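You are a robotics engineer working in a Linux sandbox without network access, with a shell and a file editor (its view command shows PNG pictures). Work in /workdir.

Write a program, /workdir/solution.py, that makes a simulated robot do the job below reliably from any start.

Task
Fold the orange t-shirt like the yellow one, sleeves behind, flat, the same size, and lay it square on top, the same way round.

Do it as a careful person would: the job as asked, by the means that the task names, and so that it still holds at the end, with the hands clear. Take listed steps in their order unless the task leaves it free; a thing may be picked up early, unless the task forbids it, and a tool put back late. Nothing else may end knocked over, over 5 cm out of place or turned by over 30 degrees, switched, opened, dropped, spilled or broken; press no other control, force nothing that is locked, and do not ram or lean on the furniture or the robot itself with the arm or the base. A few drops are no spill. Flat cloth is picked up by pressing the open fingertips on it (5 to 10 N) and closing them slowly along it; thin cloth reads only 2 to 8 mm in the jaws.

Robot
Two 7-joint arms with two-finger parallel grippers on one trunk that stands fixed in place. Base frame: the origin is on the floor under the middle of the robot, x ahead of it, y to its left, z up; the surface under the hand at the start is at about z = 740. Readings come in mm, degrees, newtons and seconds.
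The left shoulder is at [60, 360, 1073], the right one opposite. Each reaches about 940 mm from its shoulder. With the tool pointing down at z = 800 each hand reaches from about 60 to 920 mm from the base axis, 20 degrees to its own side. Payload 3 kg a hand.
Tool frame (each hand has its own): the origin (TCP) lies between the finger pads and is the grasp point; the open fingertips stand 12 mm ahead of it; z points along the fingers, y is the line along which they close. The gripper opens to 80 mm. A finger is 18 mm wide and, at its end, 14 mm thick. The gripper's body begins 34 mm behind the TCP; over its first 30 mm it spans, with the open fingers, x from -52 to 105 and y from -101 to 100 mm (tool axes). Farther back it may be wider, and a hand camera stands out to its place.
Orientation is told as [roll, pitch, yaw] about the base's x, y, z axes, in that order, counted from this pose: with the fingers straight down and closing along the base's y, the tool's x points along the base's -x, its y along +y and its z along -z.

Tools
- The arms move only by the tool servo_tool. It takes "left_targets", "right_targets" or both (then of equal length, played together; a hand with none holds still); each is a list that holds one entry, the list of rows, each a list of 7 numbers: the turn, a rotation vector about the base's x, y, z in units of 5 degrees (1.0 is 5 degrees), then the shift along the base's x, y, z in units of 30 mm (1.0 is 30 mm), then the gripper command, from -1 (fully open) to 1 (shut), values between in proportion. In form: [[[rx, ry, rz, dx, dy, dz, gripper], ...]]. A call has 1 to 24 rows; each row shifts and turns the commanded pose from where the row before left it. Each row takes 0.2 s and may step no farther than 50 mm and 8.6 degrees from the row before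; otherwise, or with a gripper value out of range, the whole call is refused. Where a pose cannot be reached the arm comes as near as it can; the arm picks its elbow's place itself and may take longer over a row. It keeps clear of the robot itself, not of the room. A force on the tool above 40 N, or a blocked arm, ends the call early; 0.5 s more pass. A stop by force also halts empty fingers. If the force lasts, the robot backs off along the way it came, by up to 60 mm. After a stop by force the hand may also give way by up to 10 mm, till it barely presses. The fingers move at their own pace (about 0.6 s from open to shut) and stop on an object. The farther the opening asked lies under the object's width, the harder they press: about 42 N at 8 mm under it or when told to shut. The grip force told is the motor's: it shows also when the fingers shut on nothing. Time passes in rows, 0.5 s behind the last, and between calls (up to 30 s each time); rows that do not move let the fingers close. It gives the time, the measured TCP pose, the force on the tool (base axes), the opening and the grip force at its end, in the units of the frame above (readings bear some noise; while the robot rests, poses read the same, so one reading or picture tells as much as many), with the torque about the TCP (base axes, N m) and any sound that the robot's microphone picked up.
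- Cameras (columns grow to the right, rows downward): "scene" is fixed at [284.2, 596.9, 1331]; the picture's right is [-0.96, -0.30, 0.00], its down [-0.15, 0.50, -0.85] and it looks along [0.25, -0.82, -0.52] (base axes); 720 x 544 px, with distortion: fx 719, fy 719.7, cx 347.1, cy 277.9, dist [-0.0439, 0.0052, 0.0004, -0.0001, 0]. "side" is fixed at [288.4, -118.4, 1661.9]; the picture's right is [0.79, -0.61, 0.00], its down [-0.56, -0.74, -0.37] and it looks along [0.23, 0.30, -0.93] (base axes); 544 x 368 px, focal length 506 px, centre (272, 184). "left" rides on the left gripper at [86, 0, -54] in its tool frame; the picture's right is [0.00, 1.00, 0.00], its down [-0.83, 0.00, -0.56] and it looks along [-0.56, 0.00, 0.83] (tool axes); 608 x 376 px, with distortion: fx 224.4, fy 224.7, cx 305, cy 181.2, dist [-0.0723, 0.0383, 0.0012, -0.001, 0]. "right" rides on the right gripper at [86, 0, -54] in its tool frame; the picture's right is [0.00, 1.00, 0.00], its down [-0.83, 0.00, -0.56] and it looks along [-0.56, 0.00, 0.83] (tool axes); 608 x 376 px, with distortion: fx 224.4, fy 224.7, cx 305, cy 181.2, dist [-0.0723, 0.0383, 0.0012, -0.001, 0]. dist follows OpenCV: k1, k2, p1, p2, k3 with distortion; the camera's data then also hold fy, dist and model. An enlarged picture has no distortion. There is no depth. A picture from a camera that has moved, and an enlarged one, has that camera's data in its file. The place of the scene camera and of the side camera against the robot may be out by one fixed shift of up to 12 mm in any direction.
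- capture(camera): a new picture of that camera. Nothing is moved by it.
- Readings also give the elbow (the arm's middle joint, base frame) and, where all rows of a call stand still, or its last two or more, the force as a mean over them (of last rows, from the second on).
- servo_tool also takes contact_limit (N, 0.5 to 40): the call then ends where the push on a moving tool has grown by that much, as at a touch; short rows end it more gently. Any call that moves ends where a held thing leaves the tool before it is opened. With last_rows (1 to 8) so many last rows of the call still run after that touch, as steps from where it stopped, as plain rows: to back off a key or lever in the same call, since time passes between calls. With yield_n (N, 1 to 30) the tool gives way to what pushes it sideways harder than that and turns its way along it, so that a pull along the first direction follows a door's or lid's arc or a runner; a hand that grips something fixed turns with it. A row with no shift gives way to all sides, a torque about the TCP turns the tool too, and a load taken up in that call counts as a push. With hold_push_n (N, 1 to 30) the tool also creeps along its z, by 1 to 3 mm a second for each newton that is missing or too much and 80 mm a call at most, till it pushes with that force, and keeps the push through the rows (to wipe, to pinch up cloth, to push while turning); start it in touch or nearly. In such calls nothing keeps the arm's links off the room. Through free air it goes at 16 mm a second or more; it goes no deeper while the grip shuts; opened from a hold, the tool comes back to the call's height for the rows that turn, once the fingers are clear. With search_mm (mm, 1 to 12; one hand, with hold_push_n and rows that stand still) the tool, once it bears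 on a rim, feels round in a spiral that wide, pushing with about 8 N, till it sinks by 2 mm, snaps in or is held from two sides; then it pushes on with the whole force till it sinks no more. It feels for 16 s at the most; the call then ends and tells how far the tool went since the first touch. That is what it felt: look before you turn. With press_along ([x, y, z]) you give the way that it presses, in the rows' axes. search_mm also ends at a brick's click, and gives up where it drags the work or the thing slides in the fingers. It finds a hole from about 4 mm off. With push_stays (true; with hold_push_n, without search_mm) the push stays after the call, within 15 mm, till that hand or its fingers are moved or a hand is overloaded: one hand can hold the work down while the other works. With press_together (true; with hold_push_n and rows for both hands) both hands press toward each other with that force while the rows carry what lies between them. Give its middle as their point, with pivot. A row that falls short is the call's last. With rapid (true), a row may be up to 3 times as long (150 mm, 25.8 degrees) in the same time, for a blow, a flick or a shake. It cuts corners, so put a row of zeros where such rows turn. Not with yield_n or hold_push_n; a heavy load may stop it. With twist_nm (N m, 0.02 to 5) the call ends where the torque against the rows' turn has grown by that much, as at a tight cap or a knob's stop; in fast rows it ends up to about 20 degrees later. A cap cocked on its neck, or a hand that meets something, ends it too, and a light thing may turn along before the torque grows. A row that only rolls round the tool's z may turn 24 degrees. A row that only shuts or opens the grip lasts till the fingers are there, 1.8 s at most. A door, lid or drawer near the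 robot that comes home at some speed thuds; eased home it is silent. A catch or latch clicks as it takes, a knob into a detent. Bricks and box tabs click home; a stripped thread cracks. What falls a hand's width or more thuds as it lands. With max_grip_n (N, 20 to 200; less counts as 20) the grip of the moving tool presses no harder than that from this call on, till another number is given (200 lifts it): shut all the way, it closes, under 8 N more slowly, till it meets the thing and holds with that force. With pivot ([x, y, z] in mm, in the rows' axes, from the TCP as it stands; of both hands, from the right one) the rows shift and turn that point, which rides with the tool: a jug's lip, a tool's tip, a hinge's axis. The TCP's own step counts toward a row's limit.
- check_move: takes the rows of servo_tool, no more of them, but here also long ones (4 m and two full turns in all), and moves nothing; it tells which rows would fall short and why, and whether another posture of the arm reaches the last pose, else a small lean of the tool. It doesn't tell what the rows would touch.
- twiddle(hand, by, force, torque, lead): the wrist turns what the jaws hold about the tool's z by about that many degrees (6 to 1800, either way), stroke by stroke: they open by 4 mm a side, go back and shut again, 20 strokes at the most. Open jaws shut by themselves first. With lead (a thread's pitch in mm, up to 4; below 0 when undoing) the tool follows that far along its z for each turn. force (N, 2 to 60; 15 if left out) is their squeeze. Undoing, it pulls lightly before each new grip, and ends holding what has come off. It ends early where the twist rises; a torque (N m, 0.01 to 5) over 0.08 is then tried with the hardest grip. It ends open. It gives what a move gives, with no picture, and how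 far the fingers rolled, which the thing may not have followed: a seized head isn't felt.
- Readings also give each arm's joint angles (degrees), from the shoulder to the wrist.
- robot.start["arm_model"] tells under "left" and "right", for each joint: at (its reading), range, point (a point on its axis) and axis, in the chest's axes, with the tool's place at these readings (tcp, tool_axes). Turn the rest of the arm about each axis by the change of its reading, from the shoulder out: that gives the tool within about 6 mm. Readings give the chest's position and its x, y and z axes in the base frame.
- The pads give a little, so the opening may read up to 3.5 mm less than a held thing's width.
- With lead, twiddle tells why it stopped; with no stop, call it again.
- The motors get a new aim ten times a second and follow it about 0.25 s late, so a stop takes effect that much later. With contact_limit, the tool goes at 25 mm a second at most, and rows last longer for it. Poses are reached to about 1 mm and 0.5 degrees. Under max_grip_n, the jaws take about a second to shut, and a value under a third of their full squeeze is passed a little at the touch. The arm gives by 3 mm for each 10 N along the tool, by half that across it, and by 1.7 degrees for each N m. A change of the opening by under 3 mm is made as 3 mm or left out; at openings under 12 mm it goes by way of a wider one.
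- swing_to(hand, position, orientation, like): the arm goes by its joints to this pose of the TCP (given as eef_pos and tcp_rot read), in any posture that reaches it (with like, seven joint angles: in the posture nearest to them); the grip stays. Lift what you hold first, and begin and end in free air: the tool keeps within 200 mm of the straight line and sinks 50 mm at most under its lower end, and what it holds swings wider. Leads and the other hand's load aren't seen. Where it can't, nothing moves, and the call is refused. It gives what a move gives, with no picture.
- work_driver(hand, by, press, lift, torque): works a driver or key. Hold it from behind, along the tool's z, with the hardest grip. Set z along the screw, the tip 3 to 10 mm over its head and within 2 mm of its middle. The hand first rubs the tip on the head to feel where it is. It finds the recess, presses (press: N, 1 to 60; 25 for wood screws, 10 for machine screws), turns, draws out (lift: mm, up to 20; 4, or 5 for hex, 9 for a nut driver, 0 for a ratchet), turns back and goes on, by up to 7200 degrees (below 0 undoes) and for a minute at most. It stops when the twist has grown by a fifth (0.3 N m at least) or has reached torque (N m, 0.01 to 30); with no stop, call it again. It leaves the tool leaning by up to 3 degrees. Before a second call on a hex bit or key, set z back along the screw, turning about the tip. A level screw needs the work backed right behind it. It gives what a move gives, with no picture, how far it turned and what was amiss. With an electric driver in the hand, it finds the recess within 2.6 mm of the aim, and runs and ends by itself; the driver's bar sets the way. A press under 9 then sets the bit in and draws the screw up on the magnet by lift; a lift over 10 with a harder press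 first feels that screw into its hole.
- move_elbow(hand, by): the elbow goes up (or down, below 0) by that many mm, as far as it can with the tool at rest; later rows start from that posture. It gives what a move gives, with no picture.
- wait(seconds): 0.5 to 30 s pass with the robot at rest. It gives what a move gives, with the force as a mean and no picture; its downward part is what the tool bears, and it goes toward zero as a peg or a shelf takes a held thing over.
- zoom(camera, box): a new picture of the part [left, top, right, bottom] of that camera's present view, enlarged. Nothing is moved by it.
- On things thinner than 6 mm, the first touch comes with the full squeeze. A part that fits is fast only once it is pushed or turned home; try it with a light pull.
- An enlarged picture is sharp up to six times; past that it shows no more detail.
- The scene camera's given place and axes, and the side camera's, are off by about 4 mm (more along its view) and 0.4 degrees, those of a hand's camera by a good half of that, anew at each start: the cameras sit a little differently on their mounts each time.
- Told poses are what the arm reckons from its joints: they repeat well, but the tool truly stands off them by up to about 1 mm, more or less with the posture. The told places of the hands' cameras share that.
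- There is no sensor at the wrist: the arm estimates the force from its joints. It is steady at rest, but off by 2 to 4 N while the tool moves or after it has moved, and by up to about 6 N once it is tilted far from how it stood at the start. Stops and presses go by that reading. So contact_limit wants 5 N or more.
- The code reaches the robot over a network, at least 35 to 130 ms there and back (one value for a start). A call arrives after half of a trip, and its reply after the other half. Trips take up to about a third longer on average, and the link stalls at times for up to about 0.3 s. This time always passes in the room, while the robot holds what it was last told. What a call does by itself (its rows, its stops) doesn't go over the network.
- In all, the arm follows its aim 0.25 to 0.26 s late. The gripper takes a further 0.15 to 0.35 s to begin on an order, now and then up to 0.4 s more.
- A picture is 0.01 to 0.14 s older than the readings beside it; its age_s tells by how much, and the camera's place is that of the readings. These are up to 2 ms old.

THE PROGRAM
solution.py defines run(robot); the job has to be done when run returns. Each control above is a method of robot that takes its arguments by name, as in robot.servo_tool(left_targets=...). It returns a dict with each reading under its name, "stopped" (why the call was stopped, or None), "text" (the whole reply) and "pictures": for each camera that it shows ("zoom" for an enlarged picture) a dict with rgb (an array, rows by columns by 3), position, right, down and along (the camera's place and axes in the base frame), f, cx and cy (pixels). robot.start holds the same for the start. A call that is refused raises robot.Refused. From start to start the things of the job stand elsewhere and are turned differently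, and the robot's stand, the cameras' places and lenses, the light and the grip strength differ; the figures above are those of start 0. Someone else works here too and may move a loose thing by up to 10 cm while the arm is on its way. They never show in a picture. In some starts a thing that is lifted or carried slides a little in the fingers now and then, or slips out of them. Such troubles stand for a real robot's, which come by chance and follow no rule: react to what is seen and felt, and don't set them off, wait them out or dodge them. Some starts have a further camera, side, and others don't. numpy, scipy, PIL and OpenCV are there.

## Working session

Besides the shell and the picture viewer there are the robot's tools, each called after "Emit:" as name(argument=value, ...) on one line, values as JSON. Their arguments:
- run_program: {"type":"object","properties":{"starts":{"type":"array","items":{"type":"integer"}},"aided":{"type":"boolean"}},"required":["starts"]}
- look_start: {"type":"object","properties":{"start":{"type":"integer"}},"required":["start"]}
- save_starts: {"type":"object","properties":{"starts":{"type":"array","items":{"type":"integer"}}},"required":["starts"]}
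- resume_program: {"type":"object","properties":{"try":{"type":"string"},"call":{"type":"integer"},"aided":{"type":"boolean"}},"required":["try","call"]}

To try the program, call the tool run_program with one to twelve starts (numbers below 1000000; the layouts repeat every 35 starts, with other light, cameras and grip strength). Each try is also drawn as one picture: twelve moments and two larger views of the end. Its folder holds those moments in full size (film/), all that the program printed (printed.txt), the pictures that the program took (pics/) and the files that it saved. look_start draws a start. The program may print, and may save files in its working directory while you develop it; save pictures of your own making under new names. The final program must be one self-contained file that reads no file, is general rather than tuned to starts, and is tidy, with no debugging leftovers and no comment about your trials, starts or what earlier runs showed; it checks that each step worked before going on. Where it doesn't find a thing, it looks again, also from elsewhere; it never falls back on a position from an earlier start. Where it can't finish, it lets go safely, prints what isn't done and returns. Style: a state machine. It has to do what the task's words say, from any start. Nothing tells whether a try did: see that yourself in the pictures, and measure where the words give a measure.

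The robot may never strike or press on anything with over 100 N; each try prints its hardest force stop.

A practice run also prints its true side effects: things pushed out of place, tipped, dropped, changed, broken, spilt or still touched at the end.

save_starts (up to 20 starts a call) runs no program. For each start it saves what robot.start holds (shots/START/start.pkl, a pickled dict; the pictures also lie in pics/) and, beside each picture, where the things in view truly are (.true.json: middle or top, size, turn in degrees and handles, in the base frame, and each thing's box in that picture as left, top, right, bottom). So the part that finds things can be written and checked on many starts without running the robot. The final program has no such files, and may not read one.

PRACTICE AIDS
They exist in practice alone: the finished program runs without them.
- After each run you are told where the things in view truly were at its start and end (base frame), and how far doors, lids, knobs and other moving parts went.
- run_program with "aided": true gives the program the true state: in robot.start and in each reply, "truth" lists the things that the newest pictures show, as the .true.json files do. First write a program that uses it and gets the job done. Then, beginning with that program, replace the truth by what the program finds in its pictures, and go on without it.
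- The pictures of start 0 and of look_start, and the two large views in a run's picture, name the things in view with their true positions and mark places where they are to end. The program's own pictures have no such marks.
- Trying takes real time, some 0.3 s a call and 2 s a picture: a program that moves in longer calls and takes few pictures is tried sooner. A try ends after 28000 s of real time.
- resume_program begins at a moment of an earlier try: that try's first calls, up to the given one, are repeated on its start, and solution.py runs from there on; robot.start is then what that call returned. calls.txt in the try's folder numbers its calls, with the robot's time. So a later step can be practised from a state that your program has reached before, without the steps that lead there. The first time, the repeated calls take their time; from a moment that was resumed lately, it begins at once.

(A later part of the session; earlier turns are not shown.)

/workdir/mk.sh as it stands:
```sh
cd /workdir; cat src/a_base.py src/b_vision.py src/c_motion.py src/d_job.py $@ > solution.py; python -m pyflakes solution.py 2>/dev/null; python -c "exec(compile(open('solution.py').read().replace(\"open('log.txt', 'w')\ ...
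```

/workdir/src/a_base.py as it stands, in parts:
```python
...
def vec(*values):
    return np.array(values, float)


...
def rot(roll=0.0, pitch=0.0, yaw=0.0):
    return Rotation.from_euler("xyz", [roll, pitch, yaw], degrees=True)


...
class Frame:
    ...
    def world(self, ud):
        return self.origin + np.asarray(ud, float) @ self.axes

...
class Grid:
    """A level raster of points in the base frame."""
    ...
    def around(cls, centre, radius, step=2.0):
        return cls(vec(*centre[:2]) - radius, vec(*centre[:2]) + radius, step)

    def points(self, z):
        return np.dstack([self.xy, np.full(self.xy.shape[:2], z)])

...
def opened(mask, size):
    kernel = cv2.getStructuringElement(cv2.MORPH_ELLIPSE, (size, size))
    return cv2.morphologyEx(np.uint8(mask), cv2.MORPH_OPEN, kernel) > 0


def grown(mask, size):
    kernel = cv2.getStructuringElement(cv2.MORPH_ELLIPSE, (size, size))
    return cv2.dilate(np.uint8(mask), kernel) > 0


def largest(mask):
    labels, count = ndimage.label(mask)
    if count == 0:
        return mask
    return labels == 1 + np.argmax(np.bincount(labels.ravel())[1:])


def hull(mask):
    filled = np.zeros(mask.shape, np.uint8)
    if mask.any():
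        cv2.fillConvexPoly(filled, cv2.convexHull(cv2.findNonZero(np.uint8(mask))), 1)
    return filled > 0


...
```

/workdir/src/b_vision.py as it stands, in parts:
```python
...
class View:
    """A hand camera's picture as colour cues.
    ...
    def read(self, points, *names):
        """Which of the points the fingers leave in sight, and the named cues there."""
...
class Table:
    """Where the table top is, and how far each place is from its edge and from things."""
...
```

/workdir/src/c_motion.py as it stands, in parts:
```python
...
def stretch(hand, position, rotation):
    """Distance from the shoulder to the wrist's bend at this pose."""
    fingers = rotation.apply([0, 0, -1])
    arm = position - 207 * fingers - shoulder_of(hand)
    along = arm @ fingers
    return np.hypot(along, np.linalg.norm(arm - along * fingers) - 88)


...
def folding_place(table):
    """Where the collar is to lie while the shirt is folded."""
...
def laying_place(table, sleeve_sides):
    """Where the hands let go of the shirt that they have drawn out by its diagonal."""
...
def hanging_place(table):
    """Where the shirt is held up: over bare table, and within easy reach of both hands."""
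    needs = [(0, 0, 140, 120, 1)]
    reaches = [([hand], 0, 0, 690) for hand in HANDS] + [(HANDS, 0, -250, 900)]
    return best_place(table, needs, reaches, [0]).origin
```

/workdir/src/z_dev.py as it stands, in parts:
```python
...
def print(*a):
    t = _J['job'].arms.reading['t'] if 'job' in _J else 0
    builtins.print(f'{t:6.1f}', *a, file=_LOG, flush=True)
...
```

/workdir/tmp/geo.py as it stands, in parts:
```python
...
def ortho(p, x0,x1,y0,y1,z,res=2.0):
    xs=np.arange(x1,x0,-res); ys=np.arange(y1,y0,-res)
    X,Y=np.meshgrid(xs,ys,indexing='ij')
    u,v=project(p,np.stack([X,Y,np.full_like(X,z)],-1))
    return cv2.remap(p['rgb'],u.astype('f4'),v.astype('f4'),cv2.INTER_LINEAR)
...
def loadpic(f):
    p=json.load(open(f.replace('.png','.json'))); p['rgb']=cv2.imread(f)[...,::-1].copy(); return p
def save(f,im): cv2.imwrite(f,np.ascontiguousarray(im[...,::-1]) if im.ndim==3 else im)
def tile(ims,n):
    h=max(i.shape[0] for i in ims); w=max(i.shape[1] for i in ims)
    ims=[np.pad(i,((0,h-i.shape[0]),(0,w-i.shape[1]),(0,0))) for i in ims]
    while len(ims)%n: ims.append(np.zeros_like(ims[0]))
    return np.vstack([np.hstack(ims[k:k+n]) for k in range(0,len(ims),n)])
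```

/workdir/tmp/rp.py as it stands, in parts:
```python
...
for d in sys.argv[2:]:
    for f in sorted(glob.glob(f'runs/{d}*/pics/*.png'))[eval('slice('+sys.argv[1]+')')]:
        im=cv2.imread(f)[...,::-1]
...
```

```bash
cd /workdir && python - <<'E'
import pickle,numpy as np
s=pickle.load(open('shots/0/start.pkl','rb'))
m=s['arm_model']['left']
print(np.round(m['range']).tolist())
E
grep -h -B2 -A1 -i "force\|N on\|blocked" runs/016_start425/log.txt runs/016_start429/log.txt | grep -v "out of reach" | cut -c1-330 | head -30; for s in 434 440 446 448 420 433; do echo "== $s"; grep -v "out of reach" runs/016_start$s/log.txt | cut -c1-150 | head -22; done
```

```text
[[-164.0, 164.0], [-99.0, 99.0], [-164.0, 164.0], [6.0, 174.0], [-164.0, 164.0], [-33.0, 179.0], [-209.0, 119.0]]
 124.4   look pick_up call 78 area 85768   top 781.0
 124.4   yoke [725, -146] 84 1 6.1
 129.2 !! 81 ['stopped in row 3 (right hand): the force on the tool passed its limit at 48 N (the readings are from after the stop); the commanded pose is now the me'] ([599, 480, 950], [-26, 10, 13, 125, -3, 45, -10]) ([766, 94, 829], [20, 69, 28, 56, -59, 48, 79])
 130.3 trouble: stopped in row 3 (right hand): the force on the tool passed its limit at 48 N (the readings are from after the stop); the commanded pose is now the measured one
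 132.1 state: pick_up
 140.9   look pick_up call 90 area 85984 up  top 781.0
 140.9   yoke [778, 45] 159 -1 6.0
 143.4 !! 93 ['stopped in row 2 (left hand): the force on the tool passed its limit at 42 N (the readings are from after the stop); the commanded pose is now the mea'] ([773, 106, 832], [6, 57, 21, 70, -22, 57, 15]) ([599, -480, 949], [-54, 13, 42, 125, -14, 46, -3])
 144.5 trouble: stopped in row 2 (left hand): the force on the tool passed its limit at 42 N (the readings are from after the stop); the commanded pose is now the measured one
 146.4 state: pick_up
 154.3   look pick_up call 102 area 85892 up  top 781.0
 154.3   yoke [479, 16] 29 -1 6.2
 158.5 !! 105 ['stopped in row 3 (right hand): the force on the tool passed its limit at 46 N (the readings are from after the stop); the commanded pose is now the me'] ([600, 482, 951], [-28, 10, 16, 125, -3, 46, -11]) ([773, 110, 829], [25, 70, 20, 53, -51, 42, 77])
 159.7 trouble: stopped in row 3 (right hand): the force on the tool passed its limit at 46 N (the readings are from after the stop); the commanded pose is now the measured one
 161.7 state: pick_up
 169.4   look pick_up call 114 area 78624   top 781.0
 169.4   yoke [779, 45] 159 -1 6.1
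 173.7 !! 117 ['stopped in row 2 (right hand): the force on the tool passed its limit at 40 N (the readings are from after the stop); the commanded pose is now the me'] ([599, 482, 950], [-31, 10, 18, 125, -4, 46, -11]) ([766, 106, 827], [30, 68, 11, 54, -42, 43, 77])
 174.7 trouble: stopped in row 2 (right hand): the force on the tool passed its limit at 40 N (the readings are from after the stop); the commanded pose is now the measured one
 177.6 Not done: the orange t-shirt is not folded on the pile; pick_up failed 5 times
--
 103.5   look pick_up call 72 area 17660   top 820.0
 103.5   yoke [760, 15] 203 -1 10.4
 107.9 !! 75 ['stopped in row 3 (right hand): the force on the tool passed its limit at 40 N (the readings are from after the stop); the commanded pose is now the me'] ([600, 481, 950], [-61, 15, 49, 124, -16, 47, -1]) ([723, 68, 787], [16, 72, 33, 52, -36, 61, 7])
 109.1 trouble: stopped in row 3 (right hand): the force on the tool passed its limit at 40 N (the readings are from after the stop); the commanded pose is now the measured one
 110.8 state: pick_up
 118.1   look pick_up call 84 area 17768   top 820.0
 118.1   yoke [764, 19] 205 -1 10.4
 122.5 !! 87 ['stopped in row 3 (right hand): the force on the tool passed its limit at 40 N (the readings are from after the stop); the commanded pose is now the me'] ([600, 482, 950], [-73, 21, 63, 124, -25, 49, 5]) ([722, 66, 786], [18, 70, 27, 54, -29, 60, 3])
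 123.7 trouble: stopped in row 3 (right hand): the force on the tool passed its limit at 40 N (the readings are from after the stop); the commanded pose is now the measured one
== 434
   0.0 state: begin
  13.7   pile [557, 480] 9.9 [186, 219, 781] [560.0, 478.0, 771.0] -81.0
  13.7 state: pick_up
  17.4   look pick_up call 15 area 28504 up  top 814.0
  17.4   yoke [437, -44] 14 1 8.7
  25.2   pinch call 19 r[596, 72, 757] F7.5 w5.2
  26.6 state: take_corner
  39.3   tip [502, -117, 965] len 426 [575.0, -22.0, 939.0] [939, 1100, 1380, 965]
  43.9 state: lay_out
  48.7 state: take_corner
  59.1   tip [464, -41, 910] len 480 [546.0, 25.0, 882.0] [1039, 882, 916, 1367]
  62.9 state: lay_out
  70.7 state: draw_flat
  78.4   look draw_flat call 55 area 107012   top 768.0
  78.4   yoke [481, 186] 332 -1 5.1
  78.4 state: pick_up
  88.2   look pick_up call 65 area 106868   top 768.0
  88.2   yoke [481, 186] 332 -1 5.0
  96.8   pinch call 70 r[735, -146, 756] F8.1 w5.2
  98.3 state: take_corner
 109.6   tip [471, 24, 935] len 456 [493.0, -30.0, 916.0] [916, 1091, 1371, 937]
 114.7 state: lay_out
== 440
   0.0 state: begin
  13.2   pile [645, 384] -15.4 [190, 225, 780] [650.0, 381.0, 771.0] -106.0
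  13.2 state: pick_up
  16.7   look pick_up call 15 area 29640 up  top 814.0
  16.7   yoke [627, -92] 44 1 8.4
  27.9   pinch call 19 r[709, 88, 757] F4.8 w6.4
  29.3 state: take_corner
  40.9   tip [655, -5, 937] len 453 [655.0, -4.0, 935.0] [935, 1095, 1377, 958]
  49.7 state: lay_out
  57.5 state: draw_flat
  68.6   look draw_flat call 43 area 78628  CUT top 789.0
  68.6   yoke [580, 102] 333 -1 6.3
  68.6 state: pick_up
  78.6   look pick_up call 53 area 99208   top 789.0
  78.6   yoke [507, -71] 26 1 2.5
  91.3   pinch call 58 l[508, 183, 755] F10.4 w4.1
  92.7 state: take_corner
 120.5 state: pick_up
 129.7   look pick_up call 94 area 44748   top 810.0
 129.7   yoke [551, -57] 46 1 6.2
 139.2   pinch call 99 r[629, 223, 756] F5.7 w3.9
 140.7 state: take_corner
== 446
   0.0 state: begin
  12.4   pile [735, 319] -16.7 [189, 224, 770] [735.0, 319.0, 771.0] -107.0
  12.4 state: pick_up
  15.2   look pick_up call 15 area 28092 up  top 814.0
  15.2   yoke [673, -180] 44 1 8.7
  25.9   pinch call 20 r[753, 0, 756] F7.4 w6.1
  27.7 state: take_corner
  38.3   tip [656, 28, 1006] len 384 [704.0, 19.0, 933.0] [933, 1095, 1381, 953]
  42.6 state: lay_out
  47.1 state: take_corner
  55.5   tip [652, -98, 998] len 393 [682.0, -103.0, 996.0] [1326, 1227, 996, 1061]
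  59.0 state: lay_out
  64.2 state: take_corner
  72.6   tip [638, 37, 944] len 447 [569.0, 27.0, 895.0] [895, 1056, 1368, 918]
  76.9 state: lay_out
  84.1 state: draw_flat
 101.4   look draw_flat call 72 area 52904  CUT top 766.0
 101.4   yoke [622, -90] 27 1 6.0
 101.4 state: pick_up
 114.2   look pick_up call 84 area 55156  CUT top 766.0
 114.2   yoke [616, -91] 28 1 5.8
 122.3   pinch call 89 r[856, -168, 758] F7.2 w4.2
== 448
   0.0 state: begin
  11.4   pile [729, 338] 31.9 [188, 222, 770] [725.0, 339.0, 771.0] -58.0
  11.4 state: pick_up
  15.1   look pick_up call 15 area 28848 up  top 814.0
  15.1   yoke [652, -142] 45 1 8.5
  26.0   pinch call 20 r[728, 40, 756] F8.2 w7.6
  27.4 state: take_corner
  38.1   tip [690, 17, 943] len 447 [693.0, 20.0, 933.0] [933, 1096, 1380, 954]
  42.8 state: lay_out
  51.3 state: draw_flat
  71.5   look draw_flat call 52 area 40304  CUT top 785.0
  71.5   yoke [743, 115] 336 -1 6.4
  71.5 state: pick_up
  82.3   look pick_up call 64 area 56368  CUT top 785.0
  82.3   yoke [702, 97] 333 -1 6.6
  93.6   pinch call 69 l[832, 98, 758] F7.0 w4.6
  95.1 state: take_corner
 105.2   tip [623, -46, 1018] len 372 [649.0, -15.0, 1021.0] [1279, 1212, 1021, 1069]
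 113.0 state: lay_out
 117.9 state: take_corner
 127.8   tip [675, 91, 966] len 426 [679.0, 74.0, 953.0] [953, 1002, 1236, 1122]
 131.5 state: lay_out
== 420
   0.0 state: begin
  11.1   pile [537, 306] 12.9 [189, 222, 777] [542.0, 304.0, 771.0] -78.0
  11.1 state: pick_up
  13.9   look pick_up call 15 area 28892 up  top 814.0
  13.9   yoke [559, 210] 208 1 9.2
  21.7   pinch call 19 r[611, 82, 757] F10.3 w6.8
  23.1 state: take_corner
  35.4   tip [532, -22, 1006] len 384 [571.0, -26.0, 943.0] [943, 1106, 1382, 1160]
  41.8 state: lay_out
  46.6 state: take_corner
  59.1   tip [506, -82, 1084] len 306 [555.0, -85.0, 973.0] [1324, 1231, 973, 1142]
  63.6 state: lay_out
  68.1 state: take_corner
  78.0   tip [561, 34, 940] len 450 [538.0, 46.0, 978.0] [1003, 978, 1110, 1189]
  82.1 state: lay_out
  89.5 state: draw_flat
 120.0 trouble: the shirt is not in sight
 121.8 state: draw_flat
 148.8 trouble: the shirt is not in sight
 150.4 state: draw_flat
 177.8 trouble: the shirt is not in sight
 180.2 state: draw_flat
== 433
   0.0 state: begin
  13.8   pile [378, 406] 15.5 [190, 223, 780] [380.0, 409.0, 771.0] -76.0
  13.8 state: pick_up
  17.4   look pick_up call 15 area 29132 up  top 814.0
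  17.4   yoke [360, -84] 16 1 8.5
  30.0   pinch call 20 r[517, 38, 756] F6.0 w6.8
  31.4 state: take_corner
  44.8   tip [552, 26, 946] len 444 [562.0, 15.0, 930.0] [930, 1093, 1378, 954]
  49.4 state: lay_out
  57.6 state: draw_flat
  66.2   look draw_flat call 43 area 99268   top 783.0
  66.2   yoke [394, -156] 41 1 2.0
  71.8 trouble: the shirt is not where it was
  74.6 state: draw_flat
  84.1   look draw_flat call 54 area 99348   top 783.0
  84.1   yoke [394, -155] 41 1 1.9
  89.6 trouble: the shirt is not where it was
  91.6 state: draw_flat
 104.0   look draw_flat call 66 area 99204   top 783.0
 104.0   yoke [394, -155] 41 1 1.9
 108.9 trouble: the shirt is not where it was
 111.6 state: draw_flat
```

```bash
cd /workdir && python tmp/lk.py 016 draw_flat 4 2.2 380 "0,1"
```

```text
(no output)
```

View /workdir/tmp/a.png

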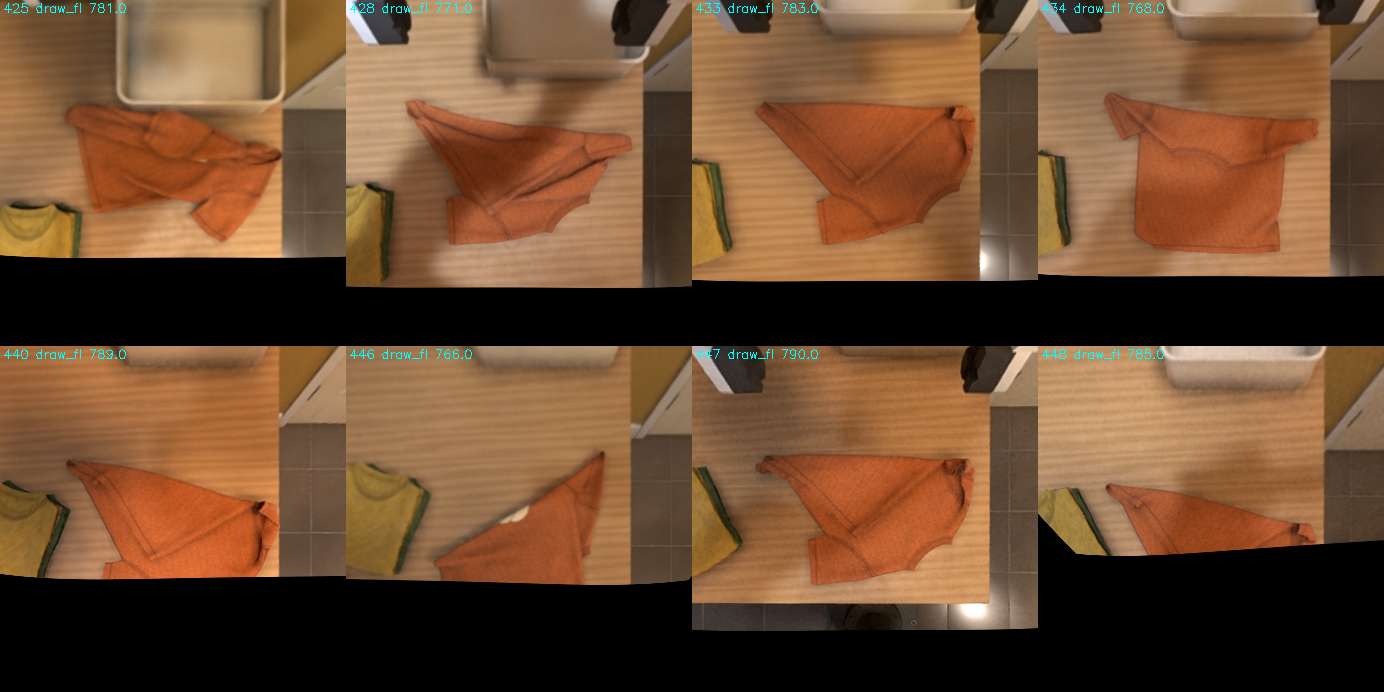

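```bash
cd /workdir && grep -v "joint 4" runs/016_start425/log.txt | cut -c1-200 | sed -n 12,30p; ls runs/016_start425/pics | head -12; sed -n 60,72p runs/016_start425/calls.txt | cut -c1-200; cat tmp/t2.py | head -40
```

```text
  70.8 state: lay_out
  76.8 state: take_corner
  89.8   tip [502, 7, 901] len 489 [537.0, 30.0, 906.0] [906, 931, 1165, 1105]
  94.9 state: lay_out
 102.4 state: draw_flat
 113.8   look draw_flat call 69 area 85792   top 781.0
 113.8   yoke [724, -147] 84 1 6.1
 113.8 state: pick_up
 124.4   look pick_up call 78 area 85768   top 781.0
 124.4   yoke [725, -146] 84 1 6.1
 129.2 !! 81 ['stopped in row 3 (right hand): the force on the tool passed its limit at 48 N (the readings are from after the stop); the commanded pose is now the me'] ([599, 480, 950], [-26, 10, 13, 
 130.3 trouble: stopped in row 3 (right hand): the force on the tool passed its limit at 48 N (the readings are from after the stop); the commanded pose is now the measured one
 132.1 state: pick_up
 140.9   look pick_up call 90 area 85984 up  top 781.0
 140.9   yoke [778, 45] 159 -1 6.0
 143.4 !! 93 ['stopped in row 2 (left hand): the force on the tool passed its limit at 42 N (the readings are from after the stop); the commanded pose is now the mea'] ([773, 106, 832], [6, 57, 21, 70
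 144.5 trouble: stopped in row 2 (left hand): the force on the tool passed its limit at 42 N (the readings are from after the stop); the commanded pose is now the measured one
 146.4 state: pick_up
 154.3   look pick_up call 102 area 85892 up  top 781.0
000_left.json
000_left.png
000_right.json
000_right.png
000_scene.json
000_scene.png
000_side.json
000_side.png
006_left.json
006_left.png
007_right.json
007_right.png
60 102.4 s servo_tool
61 105.6 s servo_tool
62 105.7 s capture
63 105.8 s capture
64 107.1 s servo_tool
65 107.1 s capture
66 107.2 s capture
67 110.7 s servo_tool
68 113.8 s swing_to
69 113.9 s capture
70 117.0 s servo_tool
71 117.0 s capture
72 117.1 s capture
import sys,time; sys.path.insert(0,'/workdir/tmp')
from geo import tile,save,ortho,glob,pickle
exec(open('src/a_base.py').read()+open('src/b_vision.py').read())
ims=[]
for s in (0,2,5,8,9,13,14,20,23,26,27,28):
    S=pickle.load(open(f'runs/015_start{s}/survey.pkl','rb'))
    T=Table([View(p) for p in S['s']])
    o=np.zeros(T.inland.shape+(3,),'u1'); o[T.inland>0]=(120,90,60); o[T.things]=(255,255,255)
    for pts,c in ((T.shirt,(255,100,0)),(T.pile,(255,255,0))):
        i=((pts-T.grid.low)/4).astype(int); o[i[:,0],i[:,1]]=c
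    o=cv2.resize(o[::-1,::-1].copy(),None,fx=.7,fy=.7); cv2.putText(o,str(s),(3,12),0,.45,(0,255,255)); ims.append(o)
    q=T.grid.xy[T.inland>0]; print(s,q.min(0),end='; ')
save('tmp/a.png',tile(ims,6))
```

```bash
cd /workdir && cat > tmp/pl.py <<'E'
import sys,time; sys.path.insert(0,'/workdir/tmp')
from geo import tile,save,ortho,glob,pickle,loadpic
exec(open('src/a_base.py').read()+open('src/b_vision.py').read()+open('src/c_motion.py').read())
ims=[]
for d in sorted(glob.glob(f'runs/{sys.argv[1]}_start*')):
    fs=[f for f in sorted(glob.glob(d+'/pics/*.png')) if not f.split('/')[-1].startswith('000')][:4]
    T=Table([View(loadpic(f)) for f in fs])
    o=np.zeros(T.inland.shape+(3,),'u1'); o[T.inland>0]=(120,90,60); o[T.things]=(255,255,255)
    if hasattr(T,'headroom'): o[T.headroom<0]=(150,150,255)
    def px(p): return ((np.asarray(p)-T.grid.low)/4).astype('i4')
    for pts,c in ((T.shirt,(160,80,0)),(T.pile,(255,255,0))):
        i=px(pts); o[i[:,0],i[:,1]]=c
    out=d.split('start')[1]
    for sides,c in (((-1,),(0,255,0)),((1,-1),(255,0,255))):
        f=laying_place(T,sides)
        for s in sides:
            q=f.world([(s*240,0),(s*248,-63),(s*185,-215),(-s*23,-260),(-s*90,-290),(-s*100,-130),(-s*240,0)])
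            cv2.polylines(o,[px(q)[:,::-1].copy()],True,c)
        out+=f' lay{f.origin.round()} {f.heading}'
    f=folding_place(T); q=f.world([(52,0),(247,105),(195,187),(160,215),(160,430),(-160,430),(-160,215),(-195,187),(-247,105),(-52,0)]); cv2.polylines(o,[px(q)[:,::-1].copy()],True,(0,255,255))
    h=hanging_place(T); cv2.circle(o,tuple(px(h)[::-1].tolist()),4,(255,0,0),-1)
    print(out,'fold',f.origin,f.heading,'hang',h)
    o=o[::-1,::-1][20:,30:-30].copy(); cv2.putText(o,d.split('start')[1],(3,12),0,.45,(0,255,255)); ims.append(o)
save('tmp/a.png',tile(ims,4))
E
python tmp/pl.py 016
```

```text
420 lay[700.  40.] 0.0 lay[790.   0.] -10.0 fold [340. -40.] 10.0 hang [520.   0.]
422 lay[ 720. -170.] 0.0 lay[ 810. -230.] 0.0 fold [ 380. -280.] 10.0 hang [ 520. -150.]
425 lay[620. 170.] 0.0 lay[730. 100.] -15.0 fold [250.  70.] 5.0 hang [520.   0.]
428 lay[620.  90.] 5.0 lay[690.  70.] 0.0 fold [240.  50.] 0.0 hang [520.   0.]
429 lay[630.  90.] 0.0 lay[710.  50.] -10.0 fold [240.  20.] 5.0 hang [520.   0.]
433 lay[600.  30.] 0.0 lay[650.  30.] 0.0 fold [250.   0.] 0.0 hang [520.   0.]
434 lay[670.  90.] 0.0 lay[770.  70.] -10.0 fold [380. 120.] -5.0 hang [520.   0.]
440 lay[750.  70.] -10.0 lay[750.   0.] -30.0 fold [460.  50.] -5.0 hang [600.   0.]
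443 lay[670. -20.] 5.0 lay[650. -40.] 10.0 fold [410.  70.] -25.0 hang [520.   0.]
446 lay[800.  40.] -15.0 lay[750.   0.] 35.0 fold [480.   0.] 0.0 hang [650.   0.]
447 lay[620.  40.] 0.0 lay[720.  30.] -5.0 fold [340.  10.] 0.0 hang [520.   0.]
448 lay[800.  20.] -10.0 lay[780. -40.] -25.0 fold [480.   0.] 0.0 hang [650.   0.]
```

View /workdir/tmp/a.png

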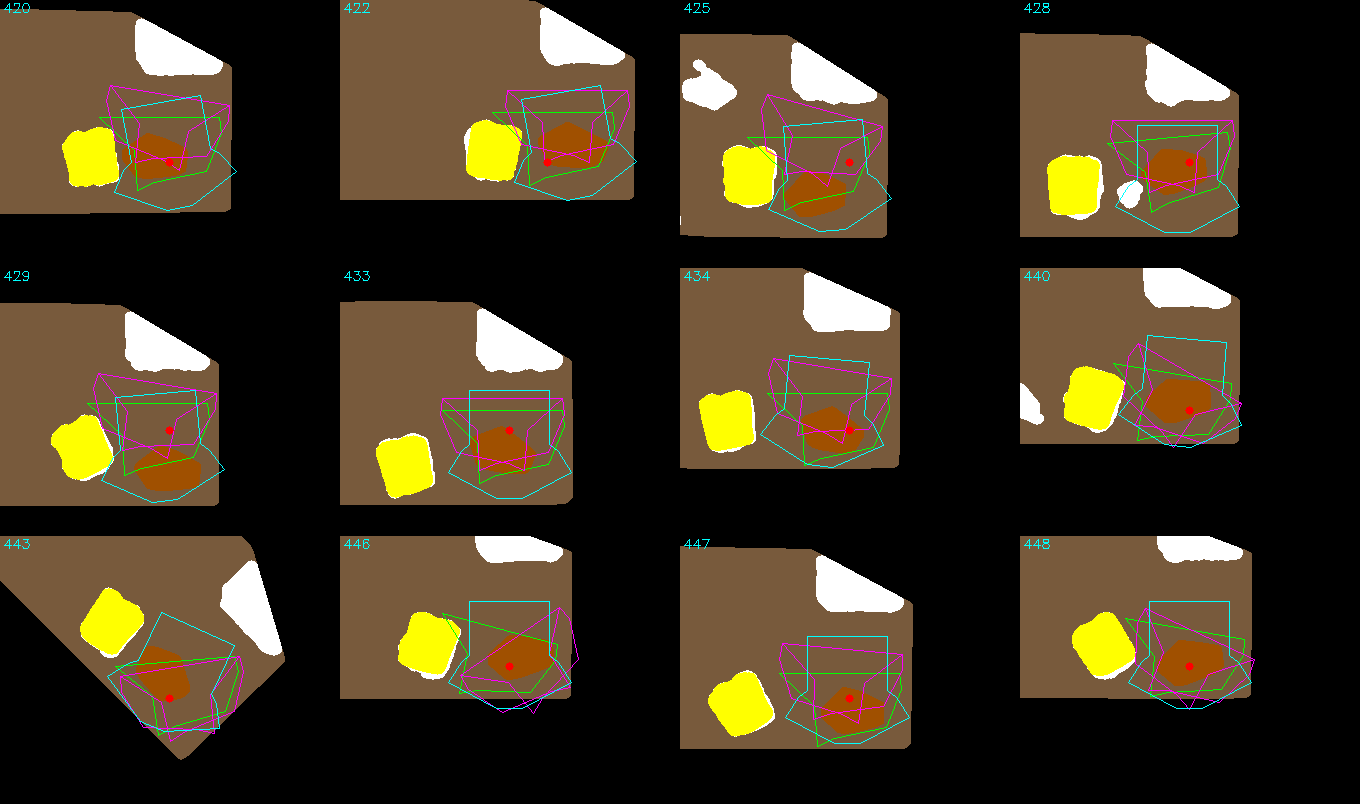

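```bash
cd /workdir && for s in 440 448 446 428; do echo "== $s"; grep "!!" runs/016_start$s/log.txt | grep -v "joint 4 at its end" | sed 's/out of reach, approached as far as the arm can//; s/(1 is at the shoulder)//' | cut -c1-300 | awk 'NR%3==1' | head -6; done; grep "joint 4" runs/016_start428/log.txt | tail -2 | cut -c100-330; cat > tmp/st.py <<'E'
exec(open('src/a_base.py').read()+open('src/b_vision.py').read()+open('src/c_motion.py').read())
for h,p,r in (('left',(389,241,1011),rot(0,-46,-57)),('left',(384,228,1015),rot(0,-48,-57)),('left',(298,202,800),rot(0,0,-90)),('right',(358,-342,1012),rot(0,-45,44))):
    print(round(stretch(h,vec(*p),r)))
E
python tmp/st.py
```

```text
== 440
  92.7 !! 60 ['left hand : row 7 (row 7: joint 7 at its end ; short by 3.0 mm and 1.0 degrees)'] ([544, 130, 1061], [93, 90, -116, 118, 87, 116, 119]) ([553, -387, 972], [-19, -6, 15, 145, 25, 29, -41])
  99.3 !! 63 ['left hand : row 1 (row 1: joint 7 at its end ; short by 13.0 mm and 5.0 degrees)'] ([543, 130, 1061], [93, 91, -116, 118, 88, 117, 119]) ([547, -374, 974], [-17, -7, 15, 146, 30, 28, -46])
 101.7 !! 66 ['left hand : row 1 (row 1: joint 7 at its end ; short by 13.0 mm and 5.0 degrees)'] ([543, 130, 1061], [93, 91, -116, 118, 88, 117, 119]) ([546, -372, 975], [-17, -7, 15, 147, 31, 28, -47])
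 104.1 !! 69 ['left hand : row 1 (row 1: joint 7 at its end ; short by 13.0 mm and 5.0 degrees)'] ([543, 130, 1061], [93, 91, -116, 118, 88, 117, 119]) ([546, -372, 974], [-17, -7, 15, 147, 30, 28, -46])
 106.5 !! 72 ['left hand : row 1 (row 1: joint 7 at its end ; short by 13.0 mm and 5.0 degrees)'] ([543, 130, 1061], [93, 91, -116, 118, 88, 117, 119]) ([546, -372, 975], [-17, -7, 15, 147, 30, 28, -46])
 109.9 !! 75 ['left hand : row 1 (row 1: joint 7 at its end ; short by 4.0 mm and 8.0 degrees)'] ([543, 130, 1062], [93, 91, -116, 118, 88, 118, 119]) ([600, -480, 950], [-22, 10, 10, 125, -3, 45, -11])
== 448
 210.1 !! 128 ['right hand : row 8 (row 8: joint 1 at its end ; short by 34.0 mm and 4.0 degrees)'] ([601, 478, 950], [60, 38, -78, 122, 45, 58, -43]) ([814, -40, 1191], [164, -64, -92, 59, -72, 70, 48])
 226.5 !! 145 ['right hand : row 7 (row 7: joint 1 at its end ; short by 5.0 mm and 0.0 degrees)'] ([600, 454, 988], [68, 39, -85, 121, 44, 63, -40]) ([813, -41, 1189], [164, -64, -91, 59, -72, 71, 48])
 241.1 !! 155 ['right hand : row 1 (row 1: joint 1 at its end ; short by 37.0 mm and 5.0 degrees)'] ([600, 480, 950], [61, 41, -80, 122, 48, 60, -45]) ([814, -39, 1189], [164, -64, -91, 59, -73, 71, 48])
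 257.1 !! 173 ['right hand : row 7 (row 7: joint 1 at its end ; short by 19.0 mm and 1.0 degrees)'] ([601, 454, 988], [68, 43, -87, 121, 48, 66, -42]) ([796, -42, 1104], [164, -68, -94, 61, -71, 78, 48])
== 446
== 428
its end (1 is at the shoulder); short by 29.0 mm and 0.0 degrees)'] ([298, 202, 800], [-10, 3, 35, 174, -26, 4, -34]) ([323, -93, 858], [-56, 13, 95, 159, -32, 26, -26])
its end (1 is at the shoulder); short by 29.0 mm and 0.0 degrees)'] ([298, 202, 800], [-10, 3, 35, 174, -26, 4, -34]) ([323, -92, 858], [-56, 13, 95, 159, -32, 26, -26])
174
168
208
139
```

```bash
cd /workdir && cat > tmp/sv.py <<'E'
import sys,time; sys.path.insert(0,'/workdir/tmp')
from geo import tile,save,ortho,glob,pickle,loadpic
exec(open('src/a_base.py').read()+open('src/b_vision.py').read()+open('src/c_motion.py').read())
d=sys.argv[1]; k=int(sys.argv[2])
fs=[f for f in sorted(glob.glob(d+'/pics/*.png')) if int(f.split('/')[-1][:3])>=k][:4]
print(fs)
g=Grid((100,-800),(1250,800),4.0); ims=[];ms=[]
for f in fs:
    p=loadpic(f); v=View(p); o=ortho(p,100,1250,-800,800,740,4); ims.append(o)
    seen,red,warm=v.read(g.points(740),'red','warm'); m=np.dstack([opened(seen&(red>.15),5),opened(seen&(red>.15)&(warm>.8),5),seen*.3])*255; ms.append(np.uint8(m[::-1,::-1]))
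save('tmp/a.png',cv2.resize(tile(ims+ms,4),None,fx=.8,fy=.8))
E
grep -n "capture" runs/016_start420/calls.txt | awk -F'[: ]' '$3>89 && $3<96' | head -5
```

```text
62:62 92.7 s capture
63:63 92.8 s capture
65:65 94.2 s capture
66:66 94.2 s capture
```

```bash
cd /workdir && python tmp/sv.py runs/016_start420 62
```

```text
['runs/016_start420/pics/062_left.png', 'runs/016_start420/pics/065_left.png', 'runs/016_start420/pics/067_left.png', 'runs/016_start420/pics/075_left.png']
```

View /workdir/tmp/a.png

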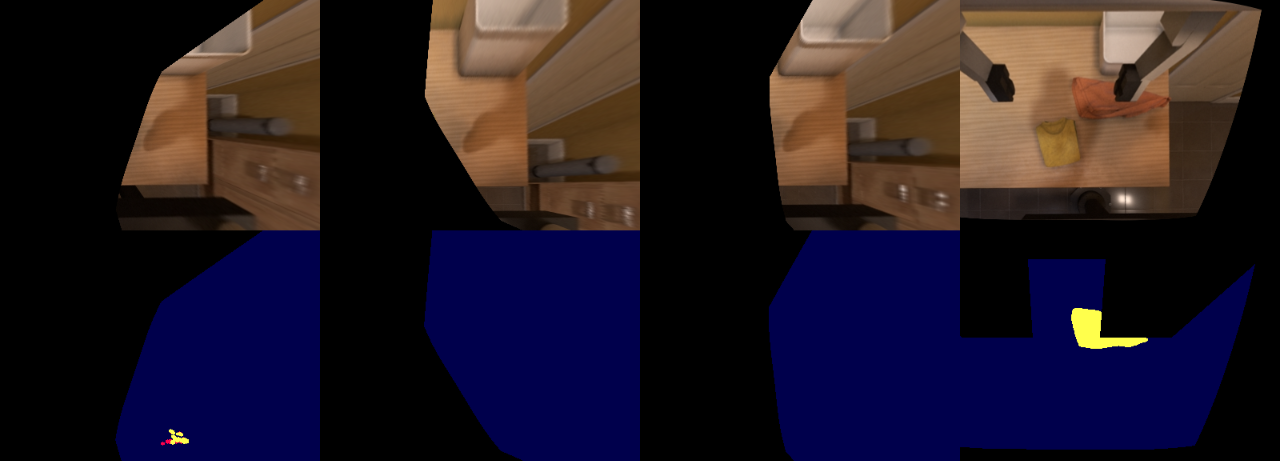

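```bash
cd /workdir && python tmp/sv.py runs/016_start420 75; python - <<'E'
import sys; sys.path.insert(0,'/workdir/tmp')
from geo import glob,loadpic
exec(open('src/a_base.py').read()+open('src/b_vision.py').read())
fs=[f for f in sorted(glob.glob('runs/016_start420/pics/*.png')) if int(f.split('/')[-1][:3])>=75][:4]
T=Table([View(loadpic(f)) for f in fs]); print(len(T.shirt),T.shirt.mean(0),len(T.pile))
E
```

```text
['runs/016_start420/pics/075_left.png', 'runs/016_start420/pics/076_right.png', 'runs/016_start420/pics/079_left.png', 'runs/016_start420/pics/080_right.png']
4685 [754.56734258  36.24759872] 2731
```

View /workdir/tmp/a.png

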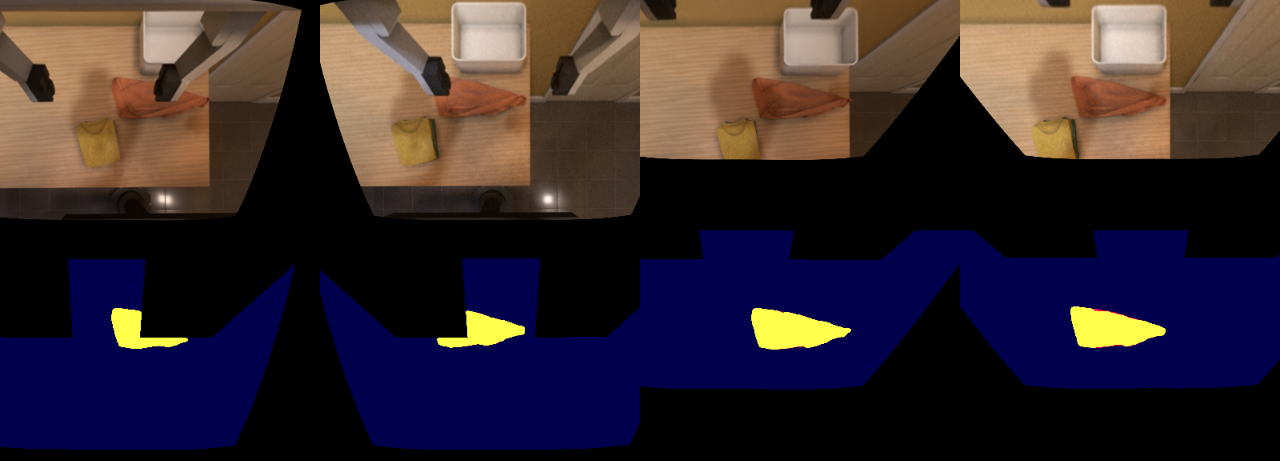

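```bash
cd /workdir && cat > tmp/pr.py <<'E'
import sys; sys.path.insert(0,'/workdir/tmp')
from geo import glob,loadpic,pickle,tile,save
exec(open('src/a_base.py').read()+open('src/b_vision.py').read())
ims=[]
for d in sorted(glob.glob('runs/016_start*')):
    try: L=pickle.load(open(d+'/looks.pkl','rb'))
    except: continue
    for tag,p,T,c,pile in L[:1]+[l for l in L if l[0] in('carry','check_pile')]:
        v=View(p); g=Grid.around(c,200); seen,red,warm=v.read(g.points(750),'red','warm')
        o=largest(opened(seen&(red>.15),3)); h=ndimage.binary_fill_holes(o)&~o; h=opened(h,5)
        out=seen&~grown(hull(o),15)&(abs(red)<.09)
        print(d[-3:],tag,'orange',np.percentile(warm[o],[1,50,99]).round(2),'print',np.percentile(warm[h],[5,50,95]).round(2) if h.any() else None,np.median(red[h]).round(2) if h.any() else None,'wood',np.percentile(warm[out],[5,50,95]).round(2))
E
python tmp/pr.py
```

```text
420 pick_up orange [0.89 1.32 1.71] print [0.64 0.77 1.36] -0.04 wood [0.54 0.82 1.02]
422 pick_up orange [0.74 1.17 1.48] print [0.38 0.44 0.86] -0.02 wood [0.5  0.63 0.86]
425 pick_up orange [0.81 1.24 1.55] print [0.46 0.53 1.03] -0.03 wood [0.23 0.78 0.97]
428 pick_up orange [0.8  1.38 1.77] print [0.71 0.78 1.31] 0.0 wood [0.44 0.64 0.95]
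429 pick_up orange [0.78 1.18 1.6 ] print [0.4  0.45 0.93] -0.03 wood [0.32 0.77 1.  ]
433 pick_up orange [0.92 1.37 1.58] print [0.66 0.72 1.33] -0.03 wood [0.6  0.85 0.95]
434 pick_up orange [0.77 1.2  1.55] print [0.31 0.41 0.93] -0.06 wood [0.21 0.72 0.96]
440 pick_up orange [0.89 1.31 1.48] print [0.52 0.58 1.14] -0.04 wood [0.38 0.81 1.04]
446 pick_up orange [0.8  1.2  1.43] print [0.45 0.5  1.01] -0.04 wood [0.6  0.69 0.91]
447 pick_up orange [0.81 1.24 1.5 ] print [0.46 0.53 1.01] -0.03 wood [0.26 0.68 0.99]
447 carry orange [0.99 1.35 1.63] print [0.58 0.69 1.25] -0.07 wood [0.64 0.78 0.99]
447 check_pile orange [0.86 1.21 1.46] print None None wood [0.23 0.64 0.9 ]
448 pick_up orange [0.83 1.28 1.73] print [0.5  0.58 1.07] -0.03 wood [0.4  0.7  1.08]
```

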